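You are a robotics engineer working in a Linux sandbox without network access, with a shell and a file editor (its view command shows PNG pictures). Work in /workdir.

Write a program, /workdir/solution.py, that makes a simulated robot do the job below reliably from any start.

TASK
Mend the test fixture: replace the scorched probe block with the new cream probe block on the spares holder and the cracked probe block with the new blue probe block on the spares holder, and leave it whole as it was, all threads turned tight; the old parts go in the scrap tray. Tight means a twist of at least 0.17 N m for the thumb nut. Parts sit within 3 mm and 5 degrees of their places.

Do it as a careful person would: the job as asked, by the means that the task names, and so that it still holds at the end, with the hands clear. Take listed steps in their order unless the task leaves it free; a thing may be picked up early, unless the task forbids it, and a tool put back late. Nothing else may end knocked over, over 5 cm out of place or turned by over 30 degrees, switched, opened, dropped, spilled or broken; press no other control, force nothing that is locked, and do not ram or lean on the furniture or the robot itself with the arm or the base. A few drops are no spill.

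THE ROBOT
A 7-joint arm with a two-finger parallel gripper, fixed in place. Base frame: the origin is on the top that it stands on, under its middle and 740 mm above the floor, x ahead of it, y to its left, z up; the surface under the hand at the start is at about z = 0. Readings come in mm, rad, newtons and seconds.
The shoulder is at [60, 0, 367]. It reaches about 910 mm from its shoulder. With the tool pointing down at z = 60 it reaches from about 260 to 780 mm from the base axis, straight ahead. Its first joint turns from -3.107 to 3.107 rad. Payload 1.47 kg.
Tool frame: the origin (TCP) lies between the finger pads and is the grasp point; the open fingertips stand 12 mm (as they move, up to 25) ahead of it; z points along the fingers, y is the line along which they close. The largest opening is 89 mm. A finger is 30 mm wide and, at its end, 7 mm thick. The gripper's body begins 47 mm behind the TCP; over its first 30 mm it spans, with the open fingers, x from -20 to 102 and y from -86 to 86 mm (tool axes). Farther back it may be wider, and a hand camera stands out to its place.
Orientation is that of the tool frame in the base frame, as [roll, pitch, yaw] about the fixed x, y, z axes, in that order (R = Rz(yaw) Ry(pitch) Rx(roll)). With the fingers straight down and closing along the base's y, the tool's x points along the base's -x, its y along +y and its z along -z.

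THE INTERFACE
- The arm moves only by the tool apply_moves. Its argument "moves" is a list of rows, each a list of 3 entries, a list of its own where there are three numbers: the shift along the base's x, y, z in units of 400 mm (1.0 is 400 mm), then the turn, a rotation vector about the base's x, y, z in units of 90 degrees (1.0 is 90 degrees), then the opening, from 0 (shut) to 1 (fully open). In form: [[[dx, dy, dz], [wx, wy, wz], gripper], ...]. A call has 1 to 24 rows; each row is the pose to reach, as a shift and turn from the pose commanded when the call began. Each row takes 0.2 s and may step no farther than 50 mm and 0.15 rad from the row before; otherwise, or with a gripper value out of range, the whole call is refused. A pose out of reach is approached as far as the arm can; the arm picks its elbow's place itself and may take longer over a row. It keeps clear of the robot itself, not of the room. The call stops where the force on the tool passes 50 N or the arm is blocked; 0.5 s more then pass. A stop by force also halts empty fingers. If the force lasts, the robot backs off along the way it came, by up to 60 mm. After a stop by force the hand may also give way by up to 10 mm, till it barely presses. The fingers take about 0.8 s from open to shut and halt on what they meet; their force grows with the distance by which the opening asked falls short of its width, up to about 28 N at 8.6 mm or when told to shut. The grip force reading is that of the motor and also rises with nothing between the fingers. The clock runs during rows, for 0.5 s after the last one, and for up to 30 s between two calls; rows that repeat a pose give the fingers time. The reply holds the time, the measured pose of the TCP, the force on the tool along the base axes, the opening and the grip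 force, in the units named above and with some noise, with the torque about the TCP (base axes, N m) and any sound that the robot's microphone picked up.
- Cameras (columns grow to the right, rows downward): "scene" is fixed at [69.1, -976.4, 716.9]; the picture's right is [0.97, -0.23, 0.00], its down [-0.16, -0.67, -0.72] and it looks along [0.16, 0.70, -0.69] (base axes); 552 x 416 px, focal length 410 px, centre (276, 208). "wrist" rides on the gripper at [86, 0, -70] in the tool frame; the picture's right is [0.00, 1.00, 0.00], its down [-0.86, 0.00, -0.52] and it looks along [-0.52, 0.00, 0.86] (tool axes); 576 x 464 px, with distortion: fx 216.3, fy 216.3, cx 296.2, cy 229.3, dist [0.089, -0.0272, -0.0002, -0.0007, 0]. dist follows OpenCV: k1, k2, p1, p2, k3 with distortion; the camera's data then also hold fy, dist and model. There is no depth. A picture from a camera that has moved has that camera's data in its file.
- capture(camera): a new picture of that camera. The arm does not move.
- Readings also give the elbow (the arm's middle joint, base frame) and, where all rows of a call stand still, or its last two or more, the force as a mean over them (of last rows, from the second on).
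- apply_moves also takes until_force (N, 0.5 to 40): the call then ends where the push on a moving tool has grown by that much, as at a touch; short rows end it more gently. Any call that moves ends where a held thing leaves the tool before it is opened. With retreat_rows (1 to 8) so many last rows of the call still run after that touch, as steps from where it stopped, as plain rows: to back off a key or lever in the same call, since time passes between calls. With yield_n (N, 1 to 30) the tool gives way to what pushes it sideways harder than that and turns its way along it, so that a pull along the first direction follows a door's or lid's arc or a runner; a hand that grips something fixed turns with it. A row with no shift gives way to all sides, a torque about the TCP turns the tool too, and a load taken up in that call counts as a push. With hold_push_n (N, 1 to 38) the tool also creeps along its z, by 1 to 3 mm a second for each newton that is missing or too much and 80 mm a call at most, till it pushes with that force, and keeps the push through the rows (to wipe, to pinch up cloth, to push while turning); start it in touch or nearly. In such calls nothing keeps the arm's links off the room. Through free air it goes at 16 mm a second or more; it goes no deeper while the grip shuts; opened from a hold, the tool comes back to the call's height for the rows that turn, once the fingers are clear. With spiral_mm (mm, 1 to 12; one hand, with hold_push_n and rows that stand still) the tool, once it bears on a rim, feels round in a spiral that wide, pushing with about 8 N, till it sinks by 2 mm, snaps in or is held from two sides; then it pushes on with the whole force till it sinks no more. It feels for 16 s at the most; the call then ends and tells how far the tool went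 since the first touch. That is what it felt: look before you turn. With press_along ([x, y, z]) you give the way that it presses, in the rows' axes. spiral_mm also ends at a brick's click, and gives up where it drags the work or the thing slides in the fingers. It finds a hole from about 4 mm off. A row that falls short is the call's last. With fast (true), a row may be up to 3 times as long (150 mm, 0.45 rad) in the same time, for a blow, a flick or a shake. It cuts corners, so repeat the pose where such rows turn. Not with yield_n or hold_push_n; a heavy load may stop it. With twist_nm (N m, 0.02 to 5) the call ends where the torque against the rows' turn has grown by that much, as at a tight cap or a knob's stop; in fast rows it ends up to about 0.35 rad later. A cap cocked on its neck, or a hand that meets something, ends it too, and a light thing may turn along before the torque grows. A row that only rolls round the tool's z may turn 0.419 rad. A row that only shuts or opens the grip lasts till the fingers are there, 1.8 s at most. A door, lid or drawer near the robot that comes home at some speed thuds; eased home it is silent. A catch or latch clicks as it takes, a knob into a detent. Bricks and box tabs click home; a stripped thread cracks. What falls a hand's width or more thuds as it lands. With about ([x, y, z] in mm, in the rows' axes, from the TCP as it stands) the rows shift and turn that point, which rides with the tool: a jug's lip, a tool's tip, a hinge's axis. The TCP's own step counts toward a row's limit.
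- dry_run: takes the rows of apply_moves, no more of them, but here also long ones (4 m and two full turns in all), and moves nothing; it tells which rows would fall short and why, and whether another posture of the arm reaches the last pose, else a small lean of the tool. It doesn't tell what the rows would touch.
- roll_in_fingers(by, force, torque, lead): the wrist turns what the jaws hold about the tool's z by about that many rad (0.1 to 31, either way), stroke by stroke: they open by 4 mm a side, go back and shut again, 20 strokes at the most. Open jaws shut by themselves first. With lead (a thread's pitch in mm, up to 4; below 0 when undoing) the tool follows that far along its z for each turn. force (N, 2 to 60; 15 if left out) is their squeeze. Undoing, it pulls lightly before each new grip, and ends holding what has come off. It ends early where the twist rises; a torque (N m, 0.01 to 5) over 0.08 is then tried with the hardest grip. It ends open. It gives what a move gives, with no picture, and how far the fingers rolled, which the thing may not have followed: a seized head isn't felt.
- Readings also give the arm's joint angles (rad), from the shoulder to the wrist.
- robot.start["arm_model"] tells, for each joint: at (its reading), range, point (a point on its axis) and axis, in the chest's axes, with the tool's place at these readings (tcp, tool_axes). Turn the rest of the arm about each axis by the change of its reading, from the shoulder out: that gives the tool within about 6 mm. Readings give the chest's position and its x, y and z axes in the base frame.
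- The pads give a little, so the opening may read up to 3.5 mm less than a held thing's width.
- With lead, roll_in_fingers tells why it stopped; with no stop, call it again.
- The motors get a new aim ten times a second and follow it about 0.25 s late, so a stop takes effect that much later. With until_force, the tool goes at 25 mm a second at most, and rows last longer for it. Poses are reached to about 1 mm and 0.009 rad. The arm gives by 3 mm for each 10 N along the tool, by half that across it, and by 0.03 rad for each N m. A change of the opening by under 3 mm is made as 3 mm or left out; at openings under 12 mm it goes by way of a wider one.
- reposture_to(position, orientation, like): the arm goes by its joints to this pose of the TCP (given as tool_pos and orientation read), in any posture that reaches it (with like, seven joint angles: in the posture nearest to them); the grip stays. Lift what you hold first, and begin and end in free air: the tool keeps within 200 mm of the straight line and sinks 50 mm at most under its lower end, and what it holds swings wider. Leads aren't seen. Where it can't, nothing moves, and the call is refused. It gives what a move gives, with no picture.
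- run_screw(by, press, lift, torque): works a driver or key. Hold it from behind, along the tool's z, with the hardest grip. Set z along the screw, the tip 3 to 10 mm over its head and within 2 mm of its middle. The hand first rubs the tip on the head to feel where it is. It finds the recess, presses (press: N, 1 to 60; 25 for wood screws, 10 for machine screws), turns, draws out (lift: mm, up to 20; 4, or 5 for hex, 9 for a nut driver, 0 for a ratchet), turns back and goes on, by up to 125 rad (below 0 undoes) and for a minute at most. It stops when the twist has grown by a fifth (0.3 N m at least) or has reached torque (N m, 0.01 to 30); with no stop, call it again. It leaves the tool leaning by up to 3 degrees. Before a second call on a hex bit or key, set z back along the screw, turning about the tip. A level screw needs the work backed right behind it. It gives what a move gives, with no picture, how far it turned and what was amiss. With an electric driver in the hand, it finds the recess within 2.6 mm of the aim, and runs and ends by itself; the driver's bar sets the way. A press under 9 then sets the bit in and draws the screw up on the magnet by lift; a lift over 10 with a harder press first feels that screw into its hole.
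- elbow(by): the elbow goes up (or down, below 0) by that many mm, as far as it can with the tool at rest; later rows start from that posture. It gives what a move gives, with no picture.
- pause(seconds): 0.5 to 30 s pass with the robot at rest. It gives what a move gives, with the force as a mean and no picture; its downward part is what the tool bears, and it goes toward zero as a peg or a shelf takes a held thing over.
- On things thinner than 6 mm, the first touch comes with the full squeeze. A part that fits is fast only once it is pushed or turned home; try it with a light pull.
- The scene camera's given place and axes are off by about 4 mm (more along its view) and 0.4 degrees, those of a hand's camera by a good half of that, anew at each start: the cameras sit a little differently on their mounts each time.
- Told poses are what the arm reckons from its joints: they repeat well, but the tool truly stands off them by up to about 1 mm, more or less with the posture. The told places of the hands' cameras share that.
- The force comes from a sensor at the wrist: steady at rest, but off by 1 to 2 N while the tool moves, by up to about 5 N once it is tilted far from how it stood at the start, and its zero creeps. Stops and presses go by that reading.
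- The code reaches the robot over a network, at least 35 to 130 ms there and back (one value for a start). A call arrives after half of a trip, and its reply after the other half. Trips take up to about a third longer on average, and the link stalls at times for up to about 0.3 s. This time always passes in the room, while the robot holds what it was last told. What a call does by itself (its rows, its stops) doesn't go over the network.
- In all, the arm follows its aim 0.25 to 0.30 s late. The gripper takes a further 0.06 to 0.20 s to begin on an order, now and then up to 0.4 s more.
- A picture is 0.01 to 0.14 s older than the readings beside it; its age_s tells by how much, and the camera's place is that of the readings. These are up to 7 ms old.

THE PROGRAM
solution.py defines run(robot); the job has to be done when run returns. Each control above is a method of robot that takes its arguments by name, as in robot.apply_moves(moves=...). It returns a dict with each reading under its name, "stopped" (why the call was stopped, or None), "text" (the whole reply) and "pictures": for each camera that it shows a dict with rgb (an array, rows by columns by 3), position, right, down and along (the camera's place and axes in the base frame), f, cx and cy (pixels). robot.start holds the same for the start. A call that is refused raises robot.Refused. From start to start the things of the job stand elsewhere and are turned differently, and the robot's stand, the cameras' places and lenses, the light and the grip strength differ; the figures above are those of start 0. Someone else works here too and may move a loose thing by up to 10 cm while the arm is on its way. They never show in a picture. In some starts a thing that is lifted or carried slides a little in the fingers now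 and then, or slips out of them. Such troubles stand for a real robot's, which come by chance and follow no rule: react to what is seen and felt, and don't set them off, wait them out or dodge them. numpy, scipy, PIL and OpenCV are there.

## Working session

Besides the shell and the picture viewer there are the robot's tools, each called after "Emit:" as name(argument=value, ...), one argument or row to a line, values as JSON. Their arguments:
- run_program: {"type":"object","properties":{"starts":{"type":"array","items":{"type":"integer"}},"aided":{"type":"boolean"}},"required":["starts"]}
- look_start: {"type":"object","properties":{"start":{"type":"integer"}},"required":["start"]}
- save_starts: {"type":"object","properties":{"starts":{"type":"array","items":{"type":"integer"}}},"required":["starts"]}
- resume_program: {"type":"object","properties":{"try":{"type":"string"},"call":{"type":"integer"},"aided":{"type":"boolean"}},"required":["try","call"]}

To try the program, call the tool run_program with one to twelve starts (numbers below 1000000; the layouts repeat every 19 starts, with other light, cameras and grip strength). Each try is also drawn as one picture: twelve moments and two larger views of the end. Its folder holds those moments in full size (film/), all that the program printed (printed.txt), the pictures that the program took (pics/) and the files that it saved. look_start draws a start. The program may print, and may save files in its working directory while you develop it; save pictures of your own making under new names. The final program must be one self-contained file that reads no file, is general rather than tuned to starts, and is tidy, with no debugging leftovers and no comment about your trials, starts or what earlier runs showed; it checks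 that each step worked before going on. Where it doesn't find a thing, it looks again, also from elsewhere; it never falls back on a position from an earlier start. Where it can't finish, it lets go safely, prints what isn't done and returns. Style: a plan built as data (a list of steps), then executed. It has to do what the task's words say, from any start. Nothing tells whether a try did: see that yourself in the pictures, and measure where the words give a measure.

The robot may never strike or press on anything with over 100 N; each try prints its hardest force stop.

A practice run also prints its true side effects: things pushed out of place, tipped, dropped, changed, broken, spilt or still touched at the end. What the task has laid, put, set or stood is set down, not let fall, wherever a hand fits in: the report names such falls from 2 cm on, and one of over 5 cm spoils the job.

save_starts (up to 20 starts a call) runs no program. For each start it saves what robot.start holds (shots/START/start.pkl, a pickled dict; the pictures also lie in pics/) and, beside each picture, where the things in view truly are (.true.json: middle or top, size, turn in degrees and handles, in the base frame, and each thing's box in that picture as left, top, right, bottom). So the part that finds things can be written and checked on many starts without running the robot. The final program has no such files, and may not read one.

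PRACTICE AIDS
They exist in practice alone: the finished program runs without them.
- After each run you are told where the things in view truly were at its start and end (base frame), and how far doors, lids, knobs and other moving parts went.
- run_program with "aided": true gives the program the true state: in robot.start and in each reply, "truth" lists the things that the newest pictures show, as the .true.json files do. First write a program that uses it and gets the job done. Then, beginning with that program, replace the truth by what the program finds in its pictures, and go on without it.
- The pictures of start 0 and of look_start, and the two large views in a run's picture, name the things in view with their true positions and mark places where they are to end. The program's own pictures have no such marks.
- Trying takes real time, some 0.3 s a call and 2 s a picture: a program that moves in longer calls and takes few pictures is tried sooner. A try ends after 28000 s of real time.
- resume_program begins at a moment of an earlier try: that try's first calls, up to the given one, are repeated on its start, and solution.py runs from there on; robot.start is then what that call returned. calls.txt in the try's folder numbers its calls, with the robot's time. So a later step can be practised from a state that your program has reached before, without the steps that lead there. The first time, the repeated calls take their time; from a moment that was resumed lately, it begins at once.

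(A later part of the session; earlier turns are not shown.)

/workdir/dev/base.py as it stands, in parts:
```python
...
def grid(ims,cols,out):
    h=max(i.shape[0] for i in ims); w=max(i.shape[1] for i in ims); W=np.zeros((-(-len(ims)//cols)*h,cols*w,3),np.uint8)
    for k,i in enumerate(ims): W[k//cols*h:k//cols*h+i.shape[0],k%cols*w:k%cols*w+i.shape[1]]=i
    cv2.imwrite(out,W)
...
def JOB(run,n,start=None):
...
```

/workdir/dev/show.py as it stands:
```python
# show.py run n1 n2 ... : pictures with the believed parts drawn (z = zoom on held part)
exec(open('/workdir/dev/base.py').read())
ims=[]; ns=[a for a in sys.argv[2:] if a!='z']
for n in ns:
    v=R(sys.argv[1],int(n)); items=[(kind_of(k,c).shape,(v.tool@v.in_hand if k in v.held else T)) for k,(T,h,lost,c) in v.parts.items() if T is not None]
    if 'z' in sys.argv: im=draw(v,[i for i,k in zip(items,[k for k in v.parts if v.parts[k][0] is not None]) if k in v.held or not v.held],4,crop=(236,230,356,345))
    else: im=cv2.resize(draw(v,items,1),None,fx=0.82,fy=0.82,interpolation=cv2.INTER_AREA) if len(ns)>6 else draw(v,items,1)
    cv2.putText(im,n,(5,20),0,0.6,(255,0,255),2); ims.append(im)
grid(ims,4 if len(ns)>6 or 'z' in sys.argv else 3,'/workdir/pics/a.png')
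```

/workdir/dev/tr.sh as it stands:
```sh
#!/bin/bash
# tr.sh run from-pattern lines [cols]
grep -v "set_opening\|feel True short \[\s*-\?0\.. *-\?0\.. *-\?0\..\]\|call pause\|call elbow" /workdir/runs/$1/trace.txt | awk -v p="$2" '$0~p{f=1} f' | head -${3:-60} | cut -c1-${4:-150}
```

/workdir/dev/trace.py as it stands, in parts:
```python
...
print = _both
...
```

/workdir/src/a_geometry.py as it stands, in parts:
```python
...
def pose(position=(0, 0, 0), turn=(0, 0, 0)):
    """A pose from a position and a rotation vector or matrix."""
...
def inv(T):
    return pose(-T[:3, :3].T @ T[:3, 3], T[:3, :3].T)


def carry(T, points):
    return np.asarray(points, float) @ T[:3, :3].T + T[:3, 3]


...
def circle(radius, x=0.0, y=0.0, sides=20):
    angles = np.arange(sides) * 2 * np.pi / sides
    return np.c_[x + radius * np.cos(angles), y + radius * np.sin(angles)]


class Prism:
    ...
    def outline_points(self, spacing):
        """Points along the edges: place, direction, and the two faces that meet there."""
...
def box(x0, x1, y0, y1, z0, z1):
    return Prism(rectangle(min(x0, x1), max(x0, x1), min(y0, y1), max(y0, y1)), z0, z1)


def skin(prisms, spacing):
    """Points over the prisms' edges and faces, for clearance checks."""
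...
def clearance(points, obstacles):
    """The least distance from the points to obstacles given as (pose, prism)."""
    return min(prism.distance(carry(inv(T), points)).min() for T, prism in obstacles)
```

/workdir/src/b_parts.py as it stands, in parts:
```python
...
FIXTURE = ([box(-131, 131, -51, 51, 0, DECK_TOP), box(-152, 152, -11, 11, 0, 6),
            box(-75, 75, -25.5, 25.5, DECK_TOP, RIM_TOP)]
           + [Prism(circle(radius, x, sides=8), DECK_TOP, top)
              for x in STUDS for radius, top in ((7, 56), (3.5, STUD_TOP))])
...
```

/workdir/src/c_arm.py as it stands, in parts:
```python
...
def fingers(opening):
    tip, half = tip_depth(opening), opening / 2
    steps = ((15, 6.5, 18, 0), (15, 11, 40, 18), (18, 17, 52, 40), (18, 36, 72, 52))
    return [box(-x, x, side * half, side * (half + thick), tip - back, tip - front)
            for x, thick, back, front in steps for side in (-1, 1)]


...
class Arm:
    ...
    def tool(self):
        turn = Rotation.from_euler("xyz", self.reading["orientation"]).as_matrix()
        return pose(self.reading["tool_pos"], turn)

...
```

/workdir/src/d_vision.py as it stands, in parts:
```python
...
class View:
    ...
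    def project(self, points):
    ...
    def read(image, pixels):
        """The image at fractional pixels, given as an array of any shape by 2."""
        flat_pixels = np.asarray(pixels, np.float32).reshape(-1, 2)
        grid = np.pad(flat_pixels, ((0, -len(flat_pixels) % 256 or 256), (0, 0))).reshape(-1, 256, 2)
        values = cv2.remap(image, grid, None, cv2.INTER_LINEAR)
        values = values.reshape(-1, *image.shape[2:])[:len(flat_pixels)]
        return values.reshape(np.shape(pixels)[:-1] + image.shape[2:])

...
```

```bash
cd /workdir; dev/tr.sh 023_start29 "Done: put the scorched" 40 200 | grep -v "stops 1 None"; echo; dev/tr.sh 023_start36 "Done: measure" 12 220 ; dev/tr.sh 023_start36 "Done: tell" 34 200 | grep -v "stops 1 None"; python dev/show.py 023_start24 14 15 16 57 58 59
```

```text
[612 p45] Done: put the scorched block in the scrap tray
[612 p45] route stops 0 w 44 grasp [ 6.7 -0.  24.8] to [-20.   0.  45.] yaw -0.0 tilt 0.0 
[618 p46] confirm [20.7 76.2 11. ] yaw 69.7 tilt 0.0 d [-1.2  0.4  0. ] share 0.67
[625 p46] feel False short [ 3.  -1.6  3.9] F [1.4, -0.1, -0.6] M [0.02, -0.01, 0.01] stopped in row 4: the force on the tool changed by 
[625 p46] Trouble (fit the new cream block): the fingers met something on the way to the part
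[640 p48] result cream n2 s12 [20.6 77.3 11. ] yaw 69.2 tilt 0.0 share 0.79 lead 0.12 (4.5s)
[640 p48] route stops 0 w 44 grasp [ 6.7 -0.  24.8] to [-20.   0.  45.] yaw -0.0 tilt 0.0 
[651 p49] confirm [20.2 77.  11. ] yaw 68.8 tilt 0.0 d [-0.3  0.4  0. ] share 0.73
[656 p49] feel False short [ 2.6 -0.2  6.8] F [2.4, -0.4, -0.3] M [0.01, -0.04, 0.05] stopped in row 3: the force on the tool changed by 
[656 p49] Trouble (fit the new cream block): the fingers met something on the way to the part
[672 p51] result cream n2 s12 [20.8 77.2 11. ] yaw 69.1 tilt 0.0 share 0.75 lead 0.10 (4.0s)
[672 p51] route stops 0 w 44 grasp [ 6.7 -0.  24.8] to [-20.   0.  45.] yaw -0.0 tilt 0.0 
[684 p52] confirm [20.2 76.7 11. ] yaw 68.8 tilt 0.0 d [-0.6  0.6  0. ] share 0.72
[689 p52] feel False short [ 3.  -1.1  5.6] F [1.0, 0.2, -0.4] M [0.01, -0.08, 0.02] stopped in row 4: the force on the tool changed by 
[689 p52] Trouble (fit the new cream block): the fingers met something on the way to the part
[705 p54] result cream n2 s12 [20.6 77.4 11. ] yaw 69.6 tilt 0.0 share 0.74 lead 0.11 (4.5s)
[705 p54] route stops 0 w 44 grasp [ 6.7 -0.  24.8] to [-20.   0.  45.] yaw -0.0 tilt 0.0 
[716 p55] confirm [20.5 77.1 11. ] yaw 67.6 tilt 0.0 d [-0.3  0.1  0. ] share 0.70
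[722 p55] feel False short [ 3.  -0.7  4.6] F [1.8, 0.8, -0.5] M [0.01, -0.1, 0.01] stopped in row 4: the force on the tool changed by 
[722 p55] Trouble (fit the new cream block): the fingers met something on the way to the part
[742 p57] result cream n2 s12 [20.7 77.1 11. ] yaw 69.2 tilt 0.0 share 0.75 lead 0.12 (4.6s)
[742 p57] route stops 0 w 44 grasp [ 7.3 -0.  27.2] to [-20.   0.  45.] yaw -0.0 tilt 0.0 
[754 p58] confirm [20.5 76.4 11. ] yaw 69.0 tilt 0.0 d [-0.7  0.2  0. ] share 0.65
[759 p58] feel True short [ 2.6 -1.3  2.7] F [2.6, -0.7, 2.0] M [-0.05, -0.07, 0.09]  
[763 p59] refit_held d [ 0.  -0.1 -0.1] [ 0.  0. -0.] share 0.78 kept 0.78 at [20.  75.8 36.3] yaw 68.9 tilt 0.2 
[763 p59] route stops 0 w 44 grasp [ 8.7 -0.  28.9] to [-20.   0.  45.] yaw -0.0 tilt 0.0 
[768 p60] refit_held d [ 0.  -0.1 -0. ] [ 0. -0. -0.] share 0.63 kept 0.63 at [-20.1  -0.4  57.5] yaw -0.1 tilt 0.2 
[773 p60] feel True short [0.2 0.  3.2] F [-0.2, 0.7, 0.9] M [-0.06, -0.06, 0.0] stopped in row 4: the force on the tool changed by 
[776 p61] confirm [-19.4   0.4  45. ] yaw -0.7 tilt 0.0 d [ 0.4 -0.6  0. ] share 0.75
[776 p61] Done: fit the new cream block
[776 p62] find_tray [270.    1.1   0. ] yaw -179.7 tilt 0.0 
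[786 p64] find_tray [271.4   1.7   0. ] yaw 180.0 tilt 0.0 
[786 p64] confirm [247.1   2.   15. ] yaw 0.0 tilt 0.0 d [ 0.4 -0.4  0. ] share 0.80
[786 p64] route stops 0 w 44 grasp [-6.7  0.  24.8] to [296.4   1.7  15. ] yaw -0.0 tilt 0.0 
[793 p65] confirm [20.4 -0.3 45. ] yaw -0.4 tilt 0.0 d [-0.3 -0.4  0. ] share 0.81
[801 p66] refit_held d [ 1.7 -0.  -2.2] [-0.  -1.9  0. ] share 0.90 kept 0.75 at [21.3 -0.3 73.7] yaw -0.4 tilt 1.9 
[801 p66] route stops 0 w 44 grasp [-8.7  0.  21.6] to [296.4   1.7  15. ] yaw -0.0 tilt 0.0 
[806 p67] refit_held d [-0.  -0.   0.1] [ 0.  -0.1 -0. ] share 0.94 kept 0.94 at [296.2   1.5  64.9] yaw -0.0 tilt 0.2 
[807 p67] refit_tray [270.3   0.9   0. ] yaw -180.0 tilt 0.0 share 0.60 n1 
[809 p68] refit_held d [-0. -0.  0.] [ 0.  -0.1 -0. ] share 0.95 kept 0.95 at [296.6   1.9  54.8] yaw -0.0 tilt 0.3 

[36 p7] Done: measure the fixture
[51 p11] follow {} it ended elsewhere at [-257.8  -89.7  183.6] yaw -60.1 tilt 179.9 w 88.9 
[51 p11] Trouble (find the new cream block): a move did not arrive: it ended elsewhere
[64 p15] follow {} it ended elsewhere at [-258.2  -90.2  183.4] yaw -60.0 tilt 179.8 w 88.9 
[64 p15] Trouble (find the new cream block): a move did not arrive: it ended elsewhere
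[90 p20] result cream n2 s12 [-240.5 -122.5   11. ] yaw 16.7 tilt 0.0 share 0.76 lead 0.11 (4.8s)
[90 p20] Done: find the new cream block
[114 p23] call reposture_to  z 157.4 w 88.9 j [-1.297, 0.244, -0.038, 2.279, 0.017, 0.618, 1.274] None {} 
[123 p25] result blue n2 s12 [  66.3 -175.2   11. ] yaw -21.5 tilt 0.0 share 0.88 lead 0.13 
[123 p25] Done: find the new blue block
[123 p25] route stops 0 w 24 grasp [ 0.  -0.  18.8] to [-112.    0.   74.] yaw 90.1 tilt 0.0 
[129 p26] confirm [-111.8    0.1   74. ] yaw 94.1 tilt 0.0 d [ 0.1 -0.2  0. ] share 0.94
[593 p45] Done: tell the damaged blocks from the sound ones
[593 p46] find_tray [266.3  -0.2  -0. ] yaw -179.6 tilt 0.0 
[602 p48] find_tray [270.9   0.5  -0. ] yaw 179.9 tilt 0.0 
[602 p48] route stops 0 w 44 grasp [ 0.  -0.  22.7] to [245.9   0.5  15. ] yaw -0.1 tilt 0.0 
[609 p49] confirm [-19.3   0.3  45. ] yaw 2.3 tilt 0.0 d [ 0.3 -0.7 -0. ] share 0.67
[617 p50] refit_held d [-0.1  0.  -0.1] [-0. -0.  0.] share 0.59 kept 0.59 at [-19.2   0.1  70.4] yaw 2.3 tilt 0.0 
[617 p50] route stops 0 w 44 grasp [-0.1  0.  22.6] to [245.9   0.5  15. ] yaw -0.1 tilt 0.0 
[621 p51] refit_held d [-0.1 -0.  -0.1] [-0. -0. -0.] share 0.59 kept 0.59 at [245.6   0.2  64.9] yaw 0.1 tilt 0.0 
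[622 p51] refit_tray [271.1  -0.3  -0. ] yaw 179.9 tilt 0.0 share 0.53 n1 
[625 p52] refit_held d [-0.1  0.  -0. ] [-0. -0.  0.] share 0.58 kept 0.58 at [245.5   0.5  54.6] yaw 0.1 tilt 0.0 
[632 p52] feel True short [ 0.2 -1.   4.2] F [0.4, 0.4, 1.2] M [0.0, 0.08, -0.03] stopped in row 3: the force on the tool changed by 
[636 p53] confirm [246.5   0.8  15. ] yaw -1.0 tilt 0.0 d [ 0.2 -0.6  0. ] share 0.79
[636 p53] Done: put the scorched block in the scrap tray
[636 p53] route stops 0 w 44 grasp [ 6.7 -0.  24.8] to [-20.  -0.  45.] yaw -0.0 tilt 0.0 
[642 p54] confirm [-240.7 -122.5   11. ] yaw 17.3 tilt 0.0 d [-0.   0.2  0. ] share 0.82
[649 p55] refit_held d [-0.1 -0.1 -0.1] [-0.   0.1 -0. ] share 0.86 kept 0.86 at [-240.5 -122.2   37. ] yaw 17.3 tilt 0.1 
[649 p55] route stops 0 w 44 grasp [ 6.7 -0.1 24.8] to [-20.  -0.  45.] yaw -0.0 tilt 0.0 
[654 p56] refit_held d [ 0.  -0.1 -0. ] [-0.  0. -0.] share 0.76 kept 0.76 at [-20.1   0.1  57.8] yaw 0.2 tilt 0.1 
[659 p56] feel True short [ 0.6 -0.1  3. ] F [-1.5, 2.6, 7.2] M [0.11, 0.11, 0.0]  
[663 p57] confirm [-18.7   0.4  45. ] yaw -0.2 tilt 0.0 d [ 0.4 -1.3  0. ] share 0.81
[663 p57] Done: fit the new cream block
[663 p58] find_tray [266.3  -0.2  -0. ] yaw -179.7 tilt 0.0 
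[673 p60] find_tray [271.2   1.   -0. ] yaw -179.9 tilt 0.0 
[673 p60] confirm [247.1   1.2  15. ] yaw -2.3 tilt 0.0 d [ 0.4 -0.7  0. ] share 0.87
[673 p60] route stops 0 w 44 grasp [-6.7  0.  24.8] to [296.2   1.   15. ] yaw 0.1 tilt 0.0 
[680 p61] confirm [20.4  0.1 45. ] yaw -0.4 tilt 0.0 d [ 0.1 -0.4  0. ] share 0.92
[688 p62] refit_held d [-0.  0. -0.] [-0.  -0.1 -0. ] share 0.83 kept 0.83 at [20.6  0.3 70.9] yaw -0.2 tilt 0.1 
[688 p62] route stops 0 w 44 grasp [-6.8  0.  24.6] to [296.2   1.   15. ] yaw 0.1 tilt 0.0 
[692 p63] refit_held d [-0.2 -0.  -0.2] [ 0.   0.1 -0. ] share 0.87 kept 0.87 at [296.1   1.2  64.5] yaw 0.1 tilt 0.2 
[694 p63] refit_tray [270.1   0.2  -0. ] yaw 179.7 tilt 0.0 share 0.71 n1 
[696 p64] refit_held d [-0.   0.  -0.1] [-0.   0.1  0. ] share 0.84 kept 0.84 at [296.4   1.5  55.3] yaw 0.1 tilt 0.3 
[703 p64] feel True short [ 0.5 -0.9  4.4] F [0.4, 0.4, 1.3] M [-0.02, 0.1, -0.05] stopped in row 3: the force on the tool changed by 
[707 p65] confirm [297.6   1.4  15. ] yaw -0.5 tilt 0.0 d [ 0.4 -1.4  0. ] share 0.87
[707 p65] Done: put the cracked block in the scrap tray
```

View /workdir/pics/a.png

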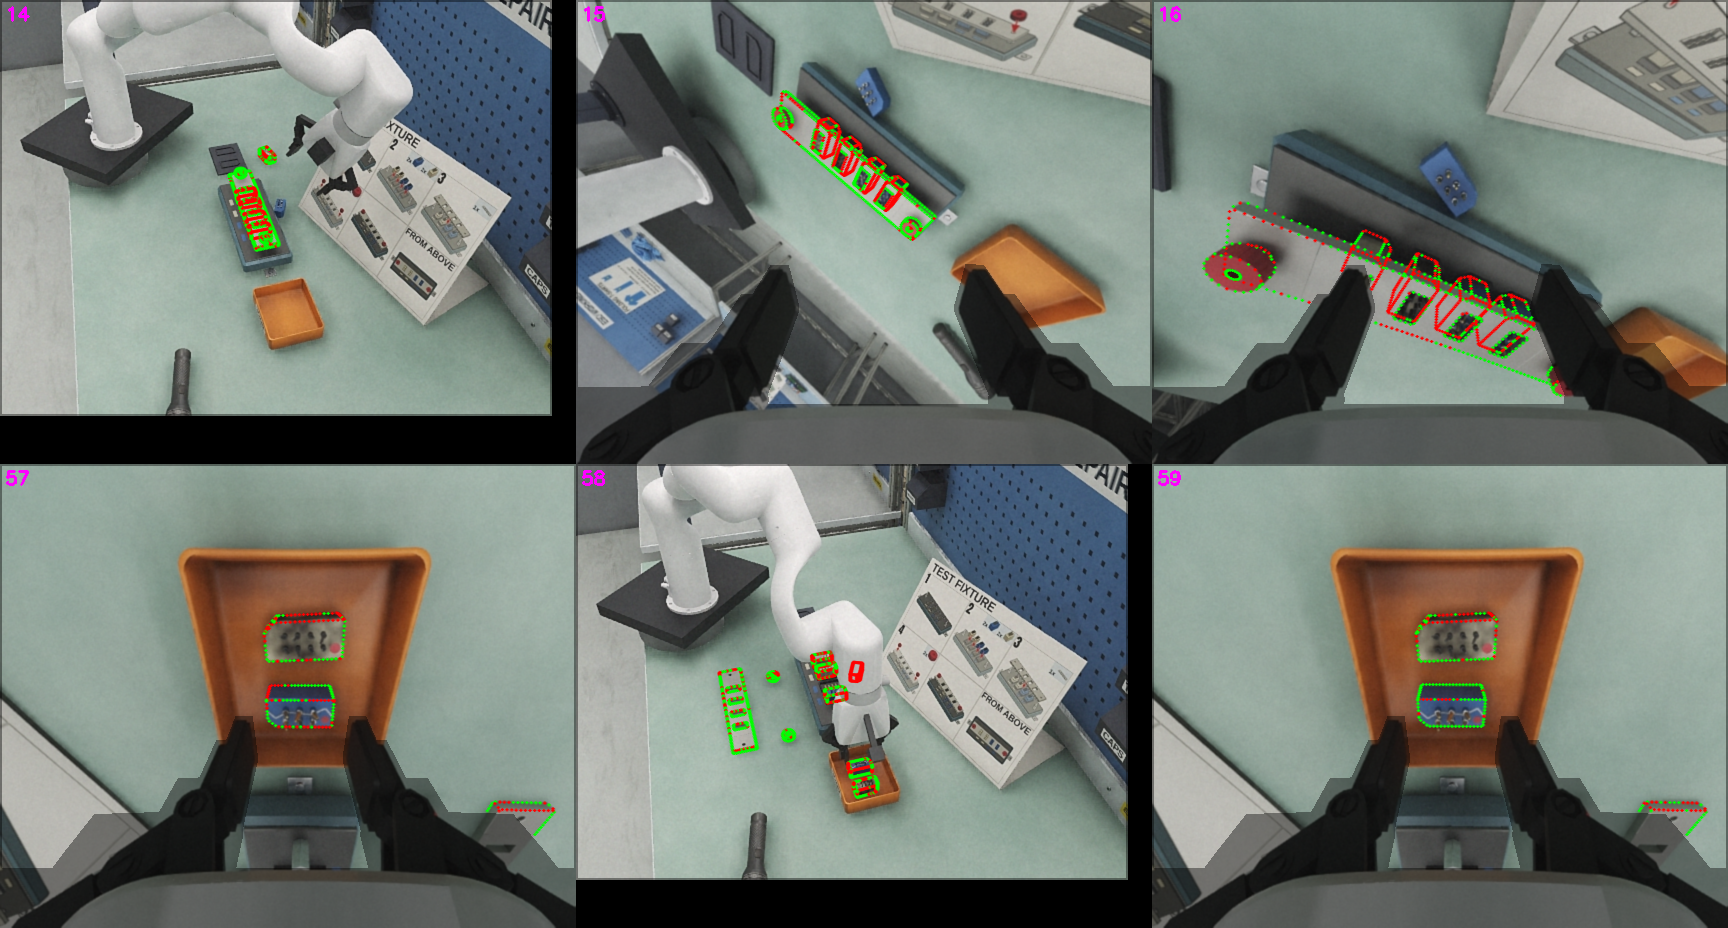

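```bash
cd /workdir; cat > dev/t23.py <<'EOF'
exec(open('/workdir/dev/base.py').read())
ims=[]
for n in (46,47,48):
    j,v=JOB('023_start29',n)
    im=cv2.resize(v.raw[...,::-1],None,fx=2,fy=2,interpolation=cv2.INTER_CUBIC)
    for P in carry(j.fixture,FIXTURE[0].outline_points(6)[0]): cv2.circle(im,tuple(np.round(v.project(P)*2+0.5).astype(int)),1,(0,255,255),-1)
    ims.append(im[100:750,200:950])
    if n==46:
        p=j.parts['new cream block']; tool=v.tool@pose((0,0,35)); 
        for k,pr in enumerate(fingers(54)):
            print(k, clearance(carry(tool,skin([pr],2)),[(j.fixture,FIXTURE[0])]), clearance(carry(tool,skin([pr],8)),[(j.fixture,FIXTURE[0])]), carry(inv(j.fixture)@tool,pr.corners).min(0))
grid(ims,3,'/workdir/pics/a.png')
EOF
python dev/t23.py
```

```text
0 23.374378400125465 23.374378400125465 [-14.87  74.37  10.47]
1 1.8866263950254734 1.8866263950254734 [41.68 52.89 10.56]
2 27.677142924626423 27.677142924626423 [-17.47  78.68  27.87]
3 4.591128373692527 4.591128373692527 [43.29 55.59 27.97]
4 30.22491150771964 30.22491150771964 [-22.15  81.22  48.36]
5 19.8573970890626 20.240119613301722 [44.22 56.01 48.47]
6 34.92290045327029 35.171116152124284 [-38.84  84.09  59.94]
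7 27.917399680248238 29.575863951951057 [45.29 52.13 60.08]
```

View /workdir/pics/a.png

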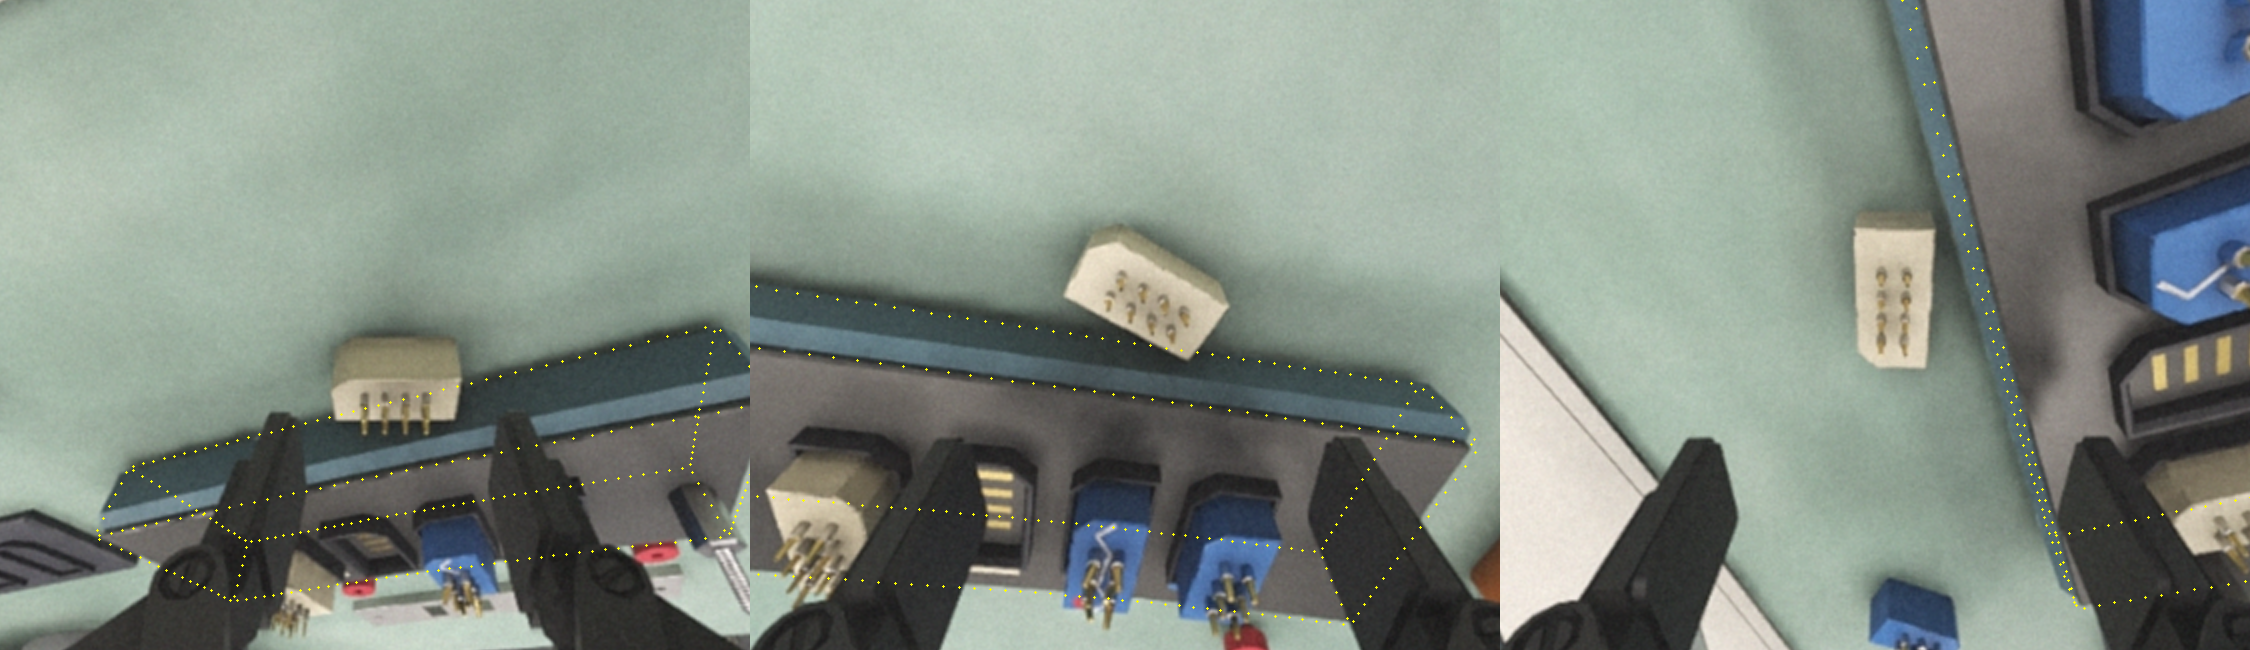

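```bash
cd /workdir; cat > dev/t23.py <<'EOF'
exec(open('/workdir/dev/base.py').read())
ims=[]
for run,n,c in (('023_start29',47,(150,550,750,1150)),('023_start29',48,(100,750,550,950)),('023_start24',16,(200,650,150,950)),('023_start24',56,(400,850,350,800))):
    j,v=JOB(run,n)
    im=cv2.resize(v.raw[...,::-1],None,fx=2,fy=2,interpolation=cv2.INTER_CUBIC)
    for P in carry(j.fixture,box(-135,135,-55,55,0,30).outline_points(6)[0]): cv2.circle(im,tuple(np.round(v.project(P)*2+0.5).astype(int)),1,(0,255,255),-1)
    ims.append(im[c[0]:c[1],c[2]:c[3]])
grid(ims,2,'/workdir/pics/a.png')
EOF
python dev/t23.py
```

```text
(no output)
```

View /workdir/pics/a.png

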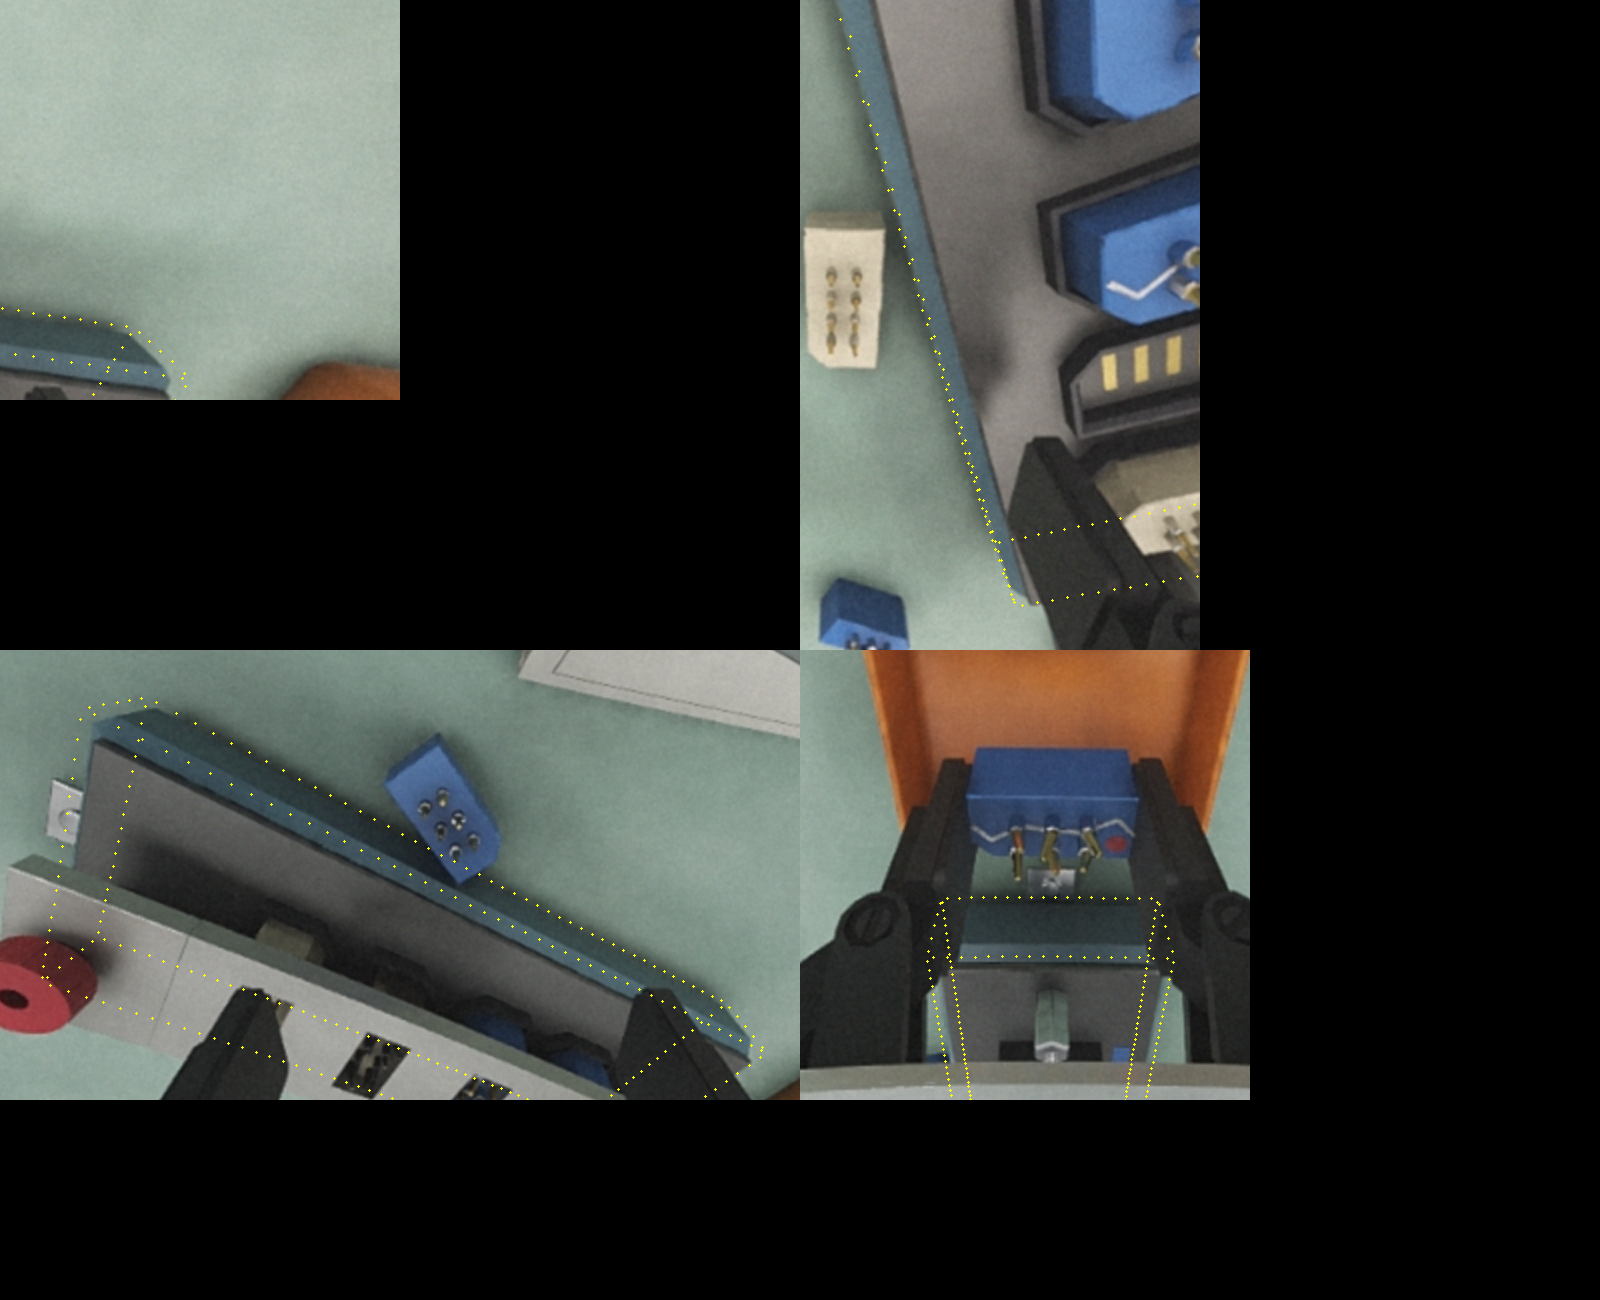

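```bash
cd /workdir; grep -A3 "ended elsewhere at" runs/023_start36/trace.txt | cut -c1-200; grep -h "ended elsewhere at" runs/02[23]*/trace.txt | grep -v spiral | cut -c1-150;  python dev/show.py 023_start36 8 9 10 11 15 16
```

```text
[51 p11] follow {} it ended elsewhere at [-257.8  -89.7  183.6] yaw -60.1 tilt 179.9 w 88.9 
[51 p11] Trouble (find the new cream block): a move did not arrive: it ended elsewhere
[52 p11] call pause  z 183.7 w 88.9 j [-0.721, -0.733, -0.009, 3.096, -0.007, 0.778, 1.901] None {} 
[64 p15] follow {} it ended elsewhere at [-258.2  -90.2  183.4] yaw -60.0 tilt 179.8 w 88.9 
[64 p15] Trouble (find the new cream block): a move did not arrive: it ended elsewhere
[66 p15] call pause  z 183.4 w 88.9 j [-0.634, -0.74, -0.127, 3.098, -0.129, 0.784, 1.986] None {} 
[88 p19] call elbow 200 z 212.3 w 88.9 j [-0.412, -0.955, -0.614, 3.021, -0.569, 1.054, -2.061] None {} 
[719 p67] follow {} it ended elsewhere at [-242.2  187.3   90.4] yaw 66.1 tilt 132.8 w 43.9 
[51 p11] follow {} it ended elsewhere at [-257.8  -89.7  183.6] yaw -60.1 tilt 179.9 w 88.9 
[64 p15] follow {} it ended elsewhere at [-258.2  -90.2  183.4] yaw -60.0 tilt 179.8 w 88.9 
```

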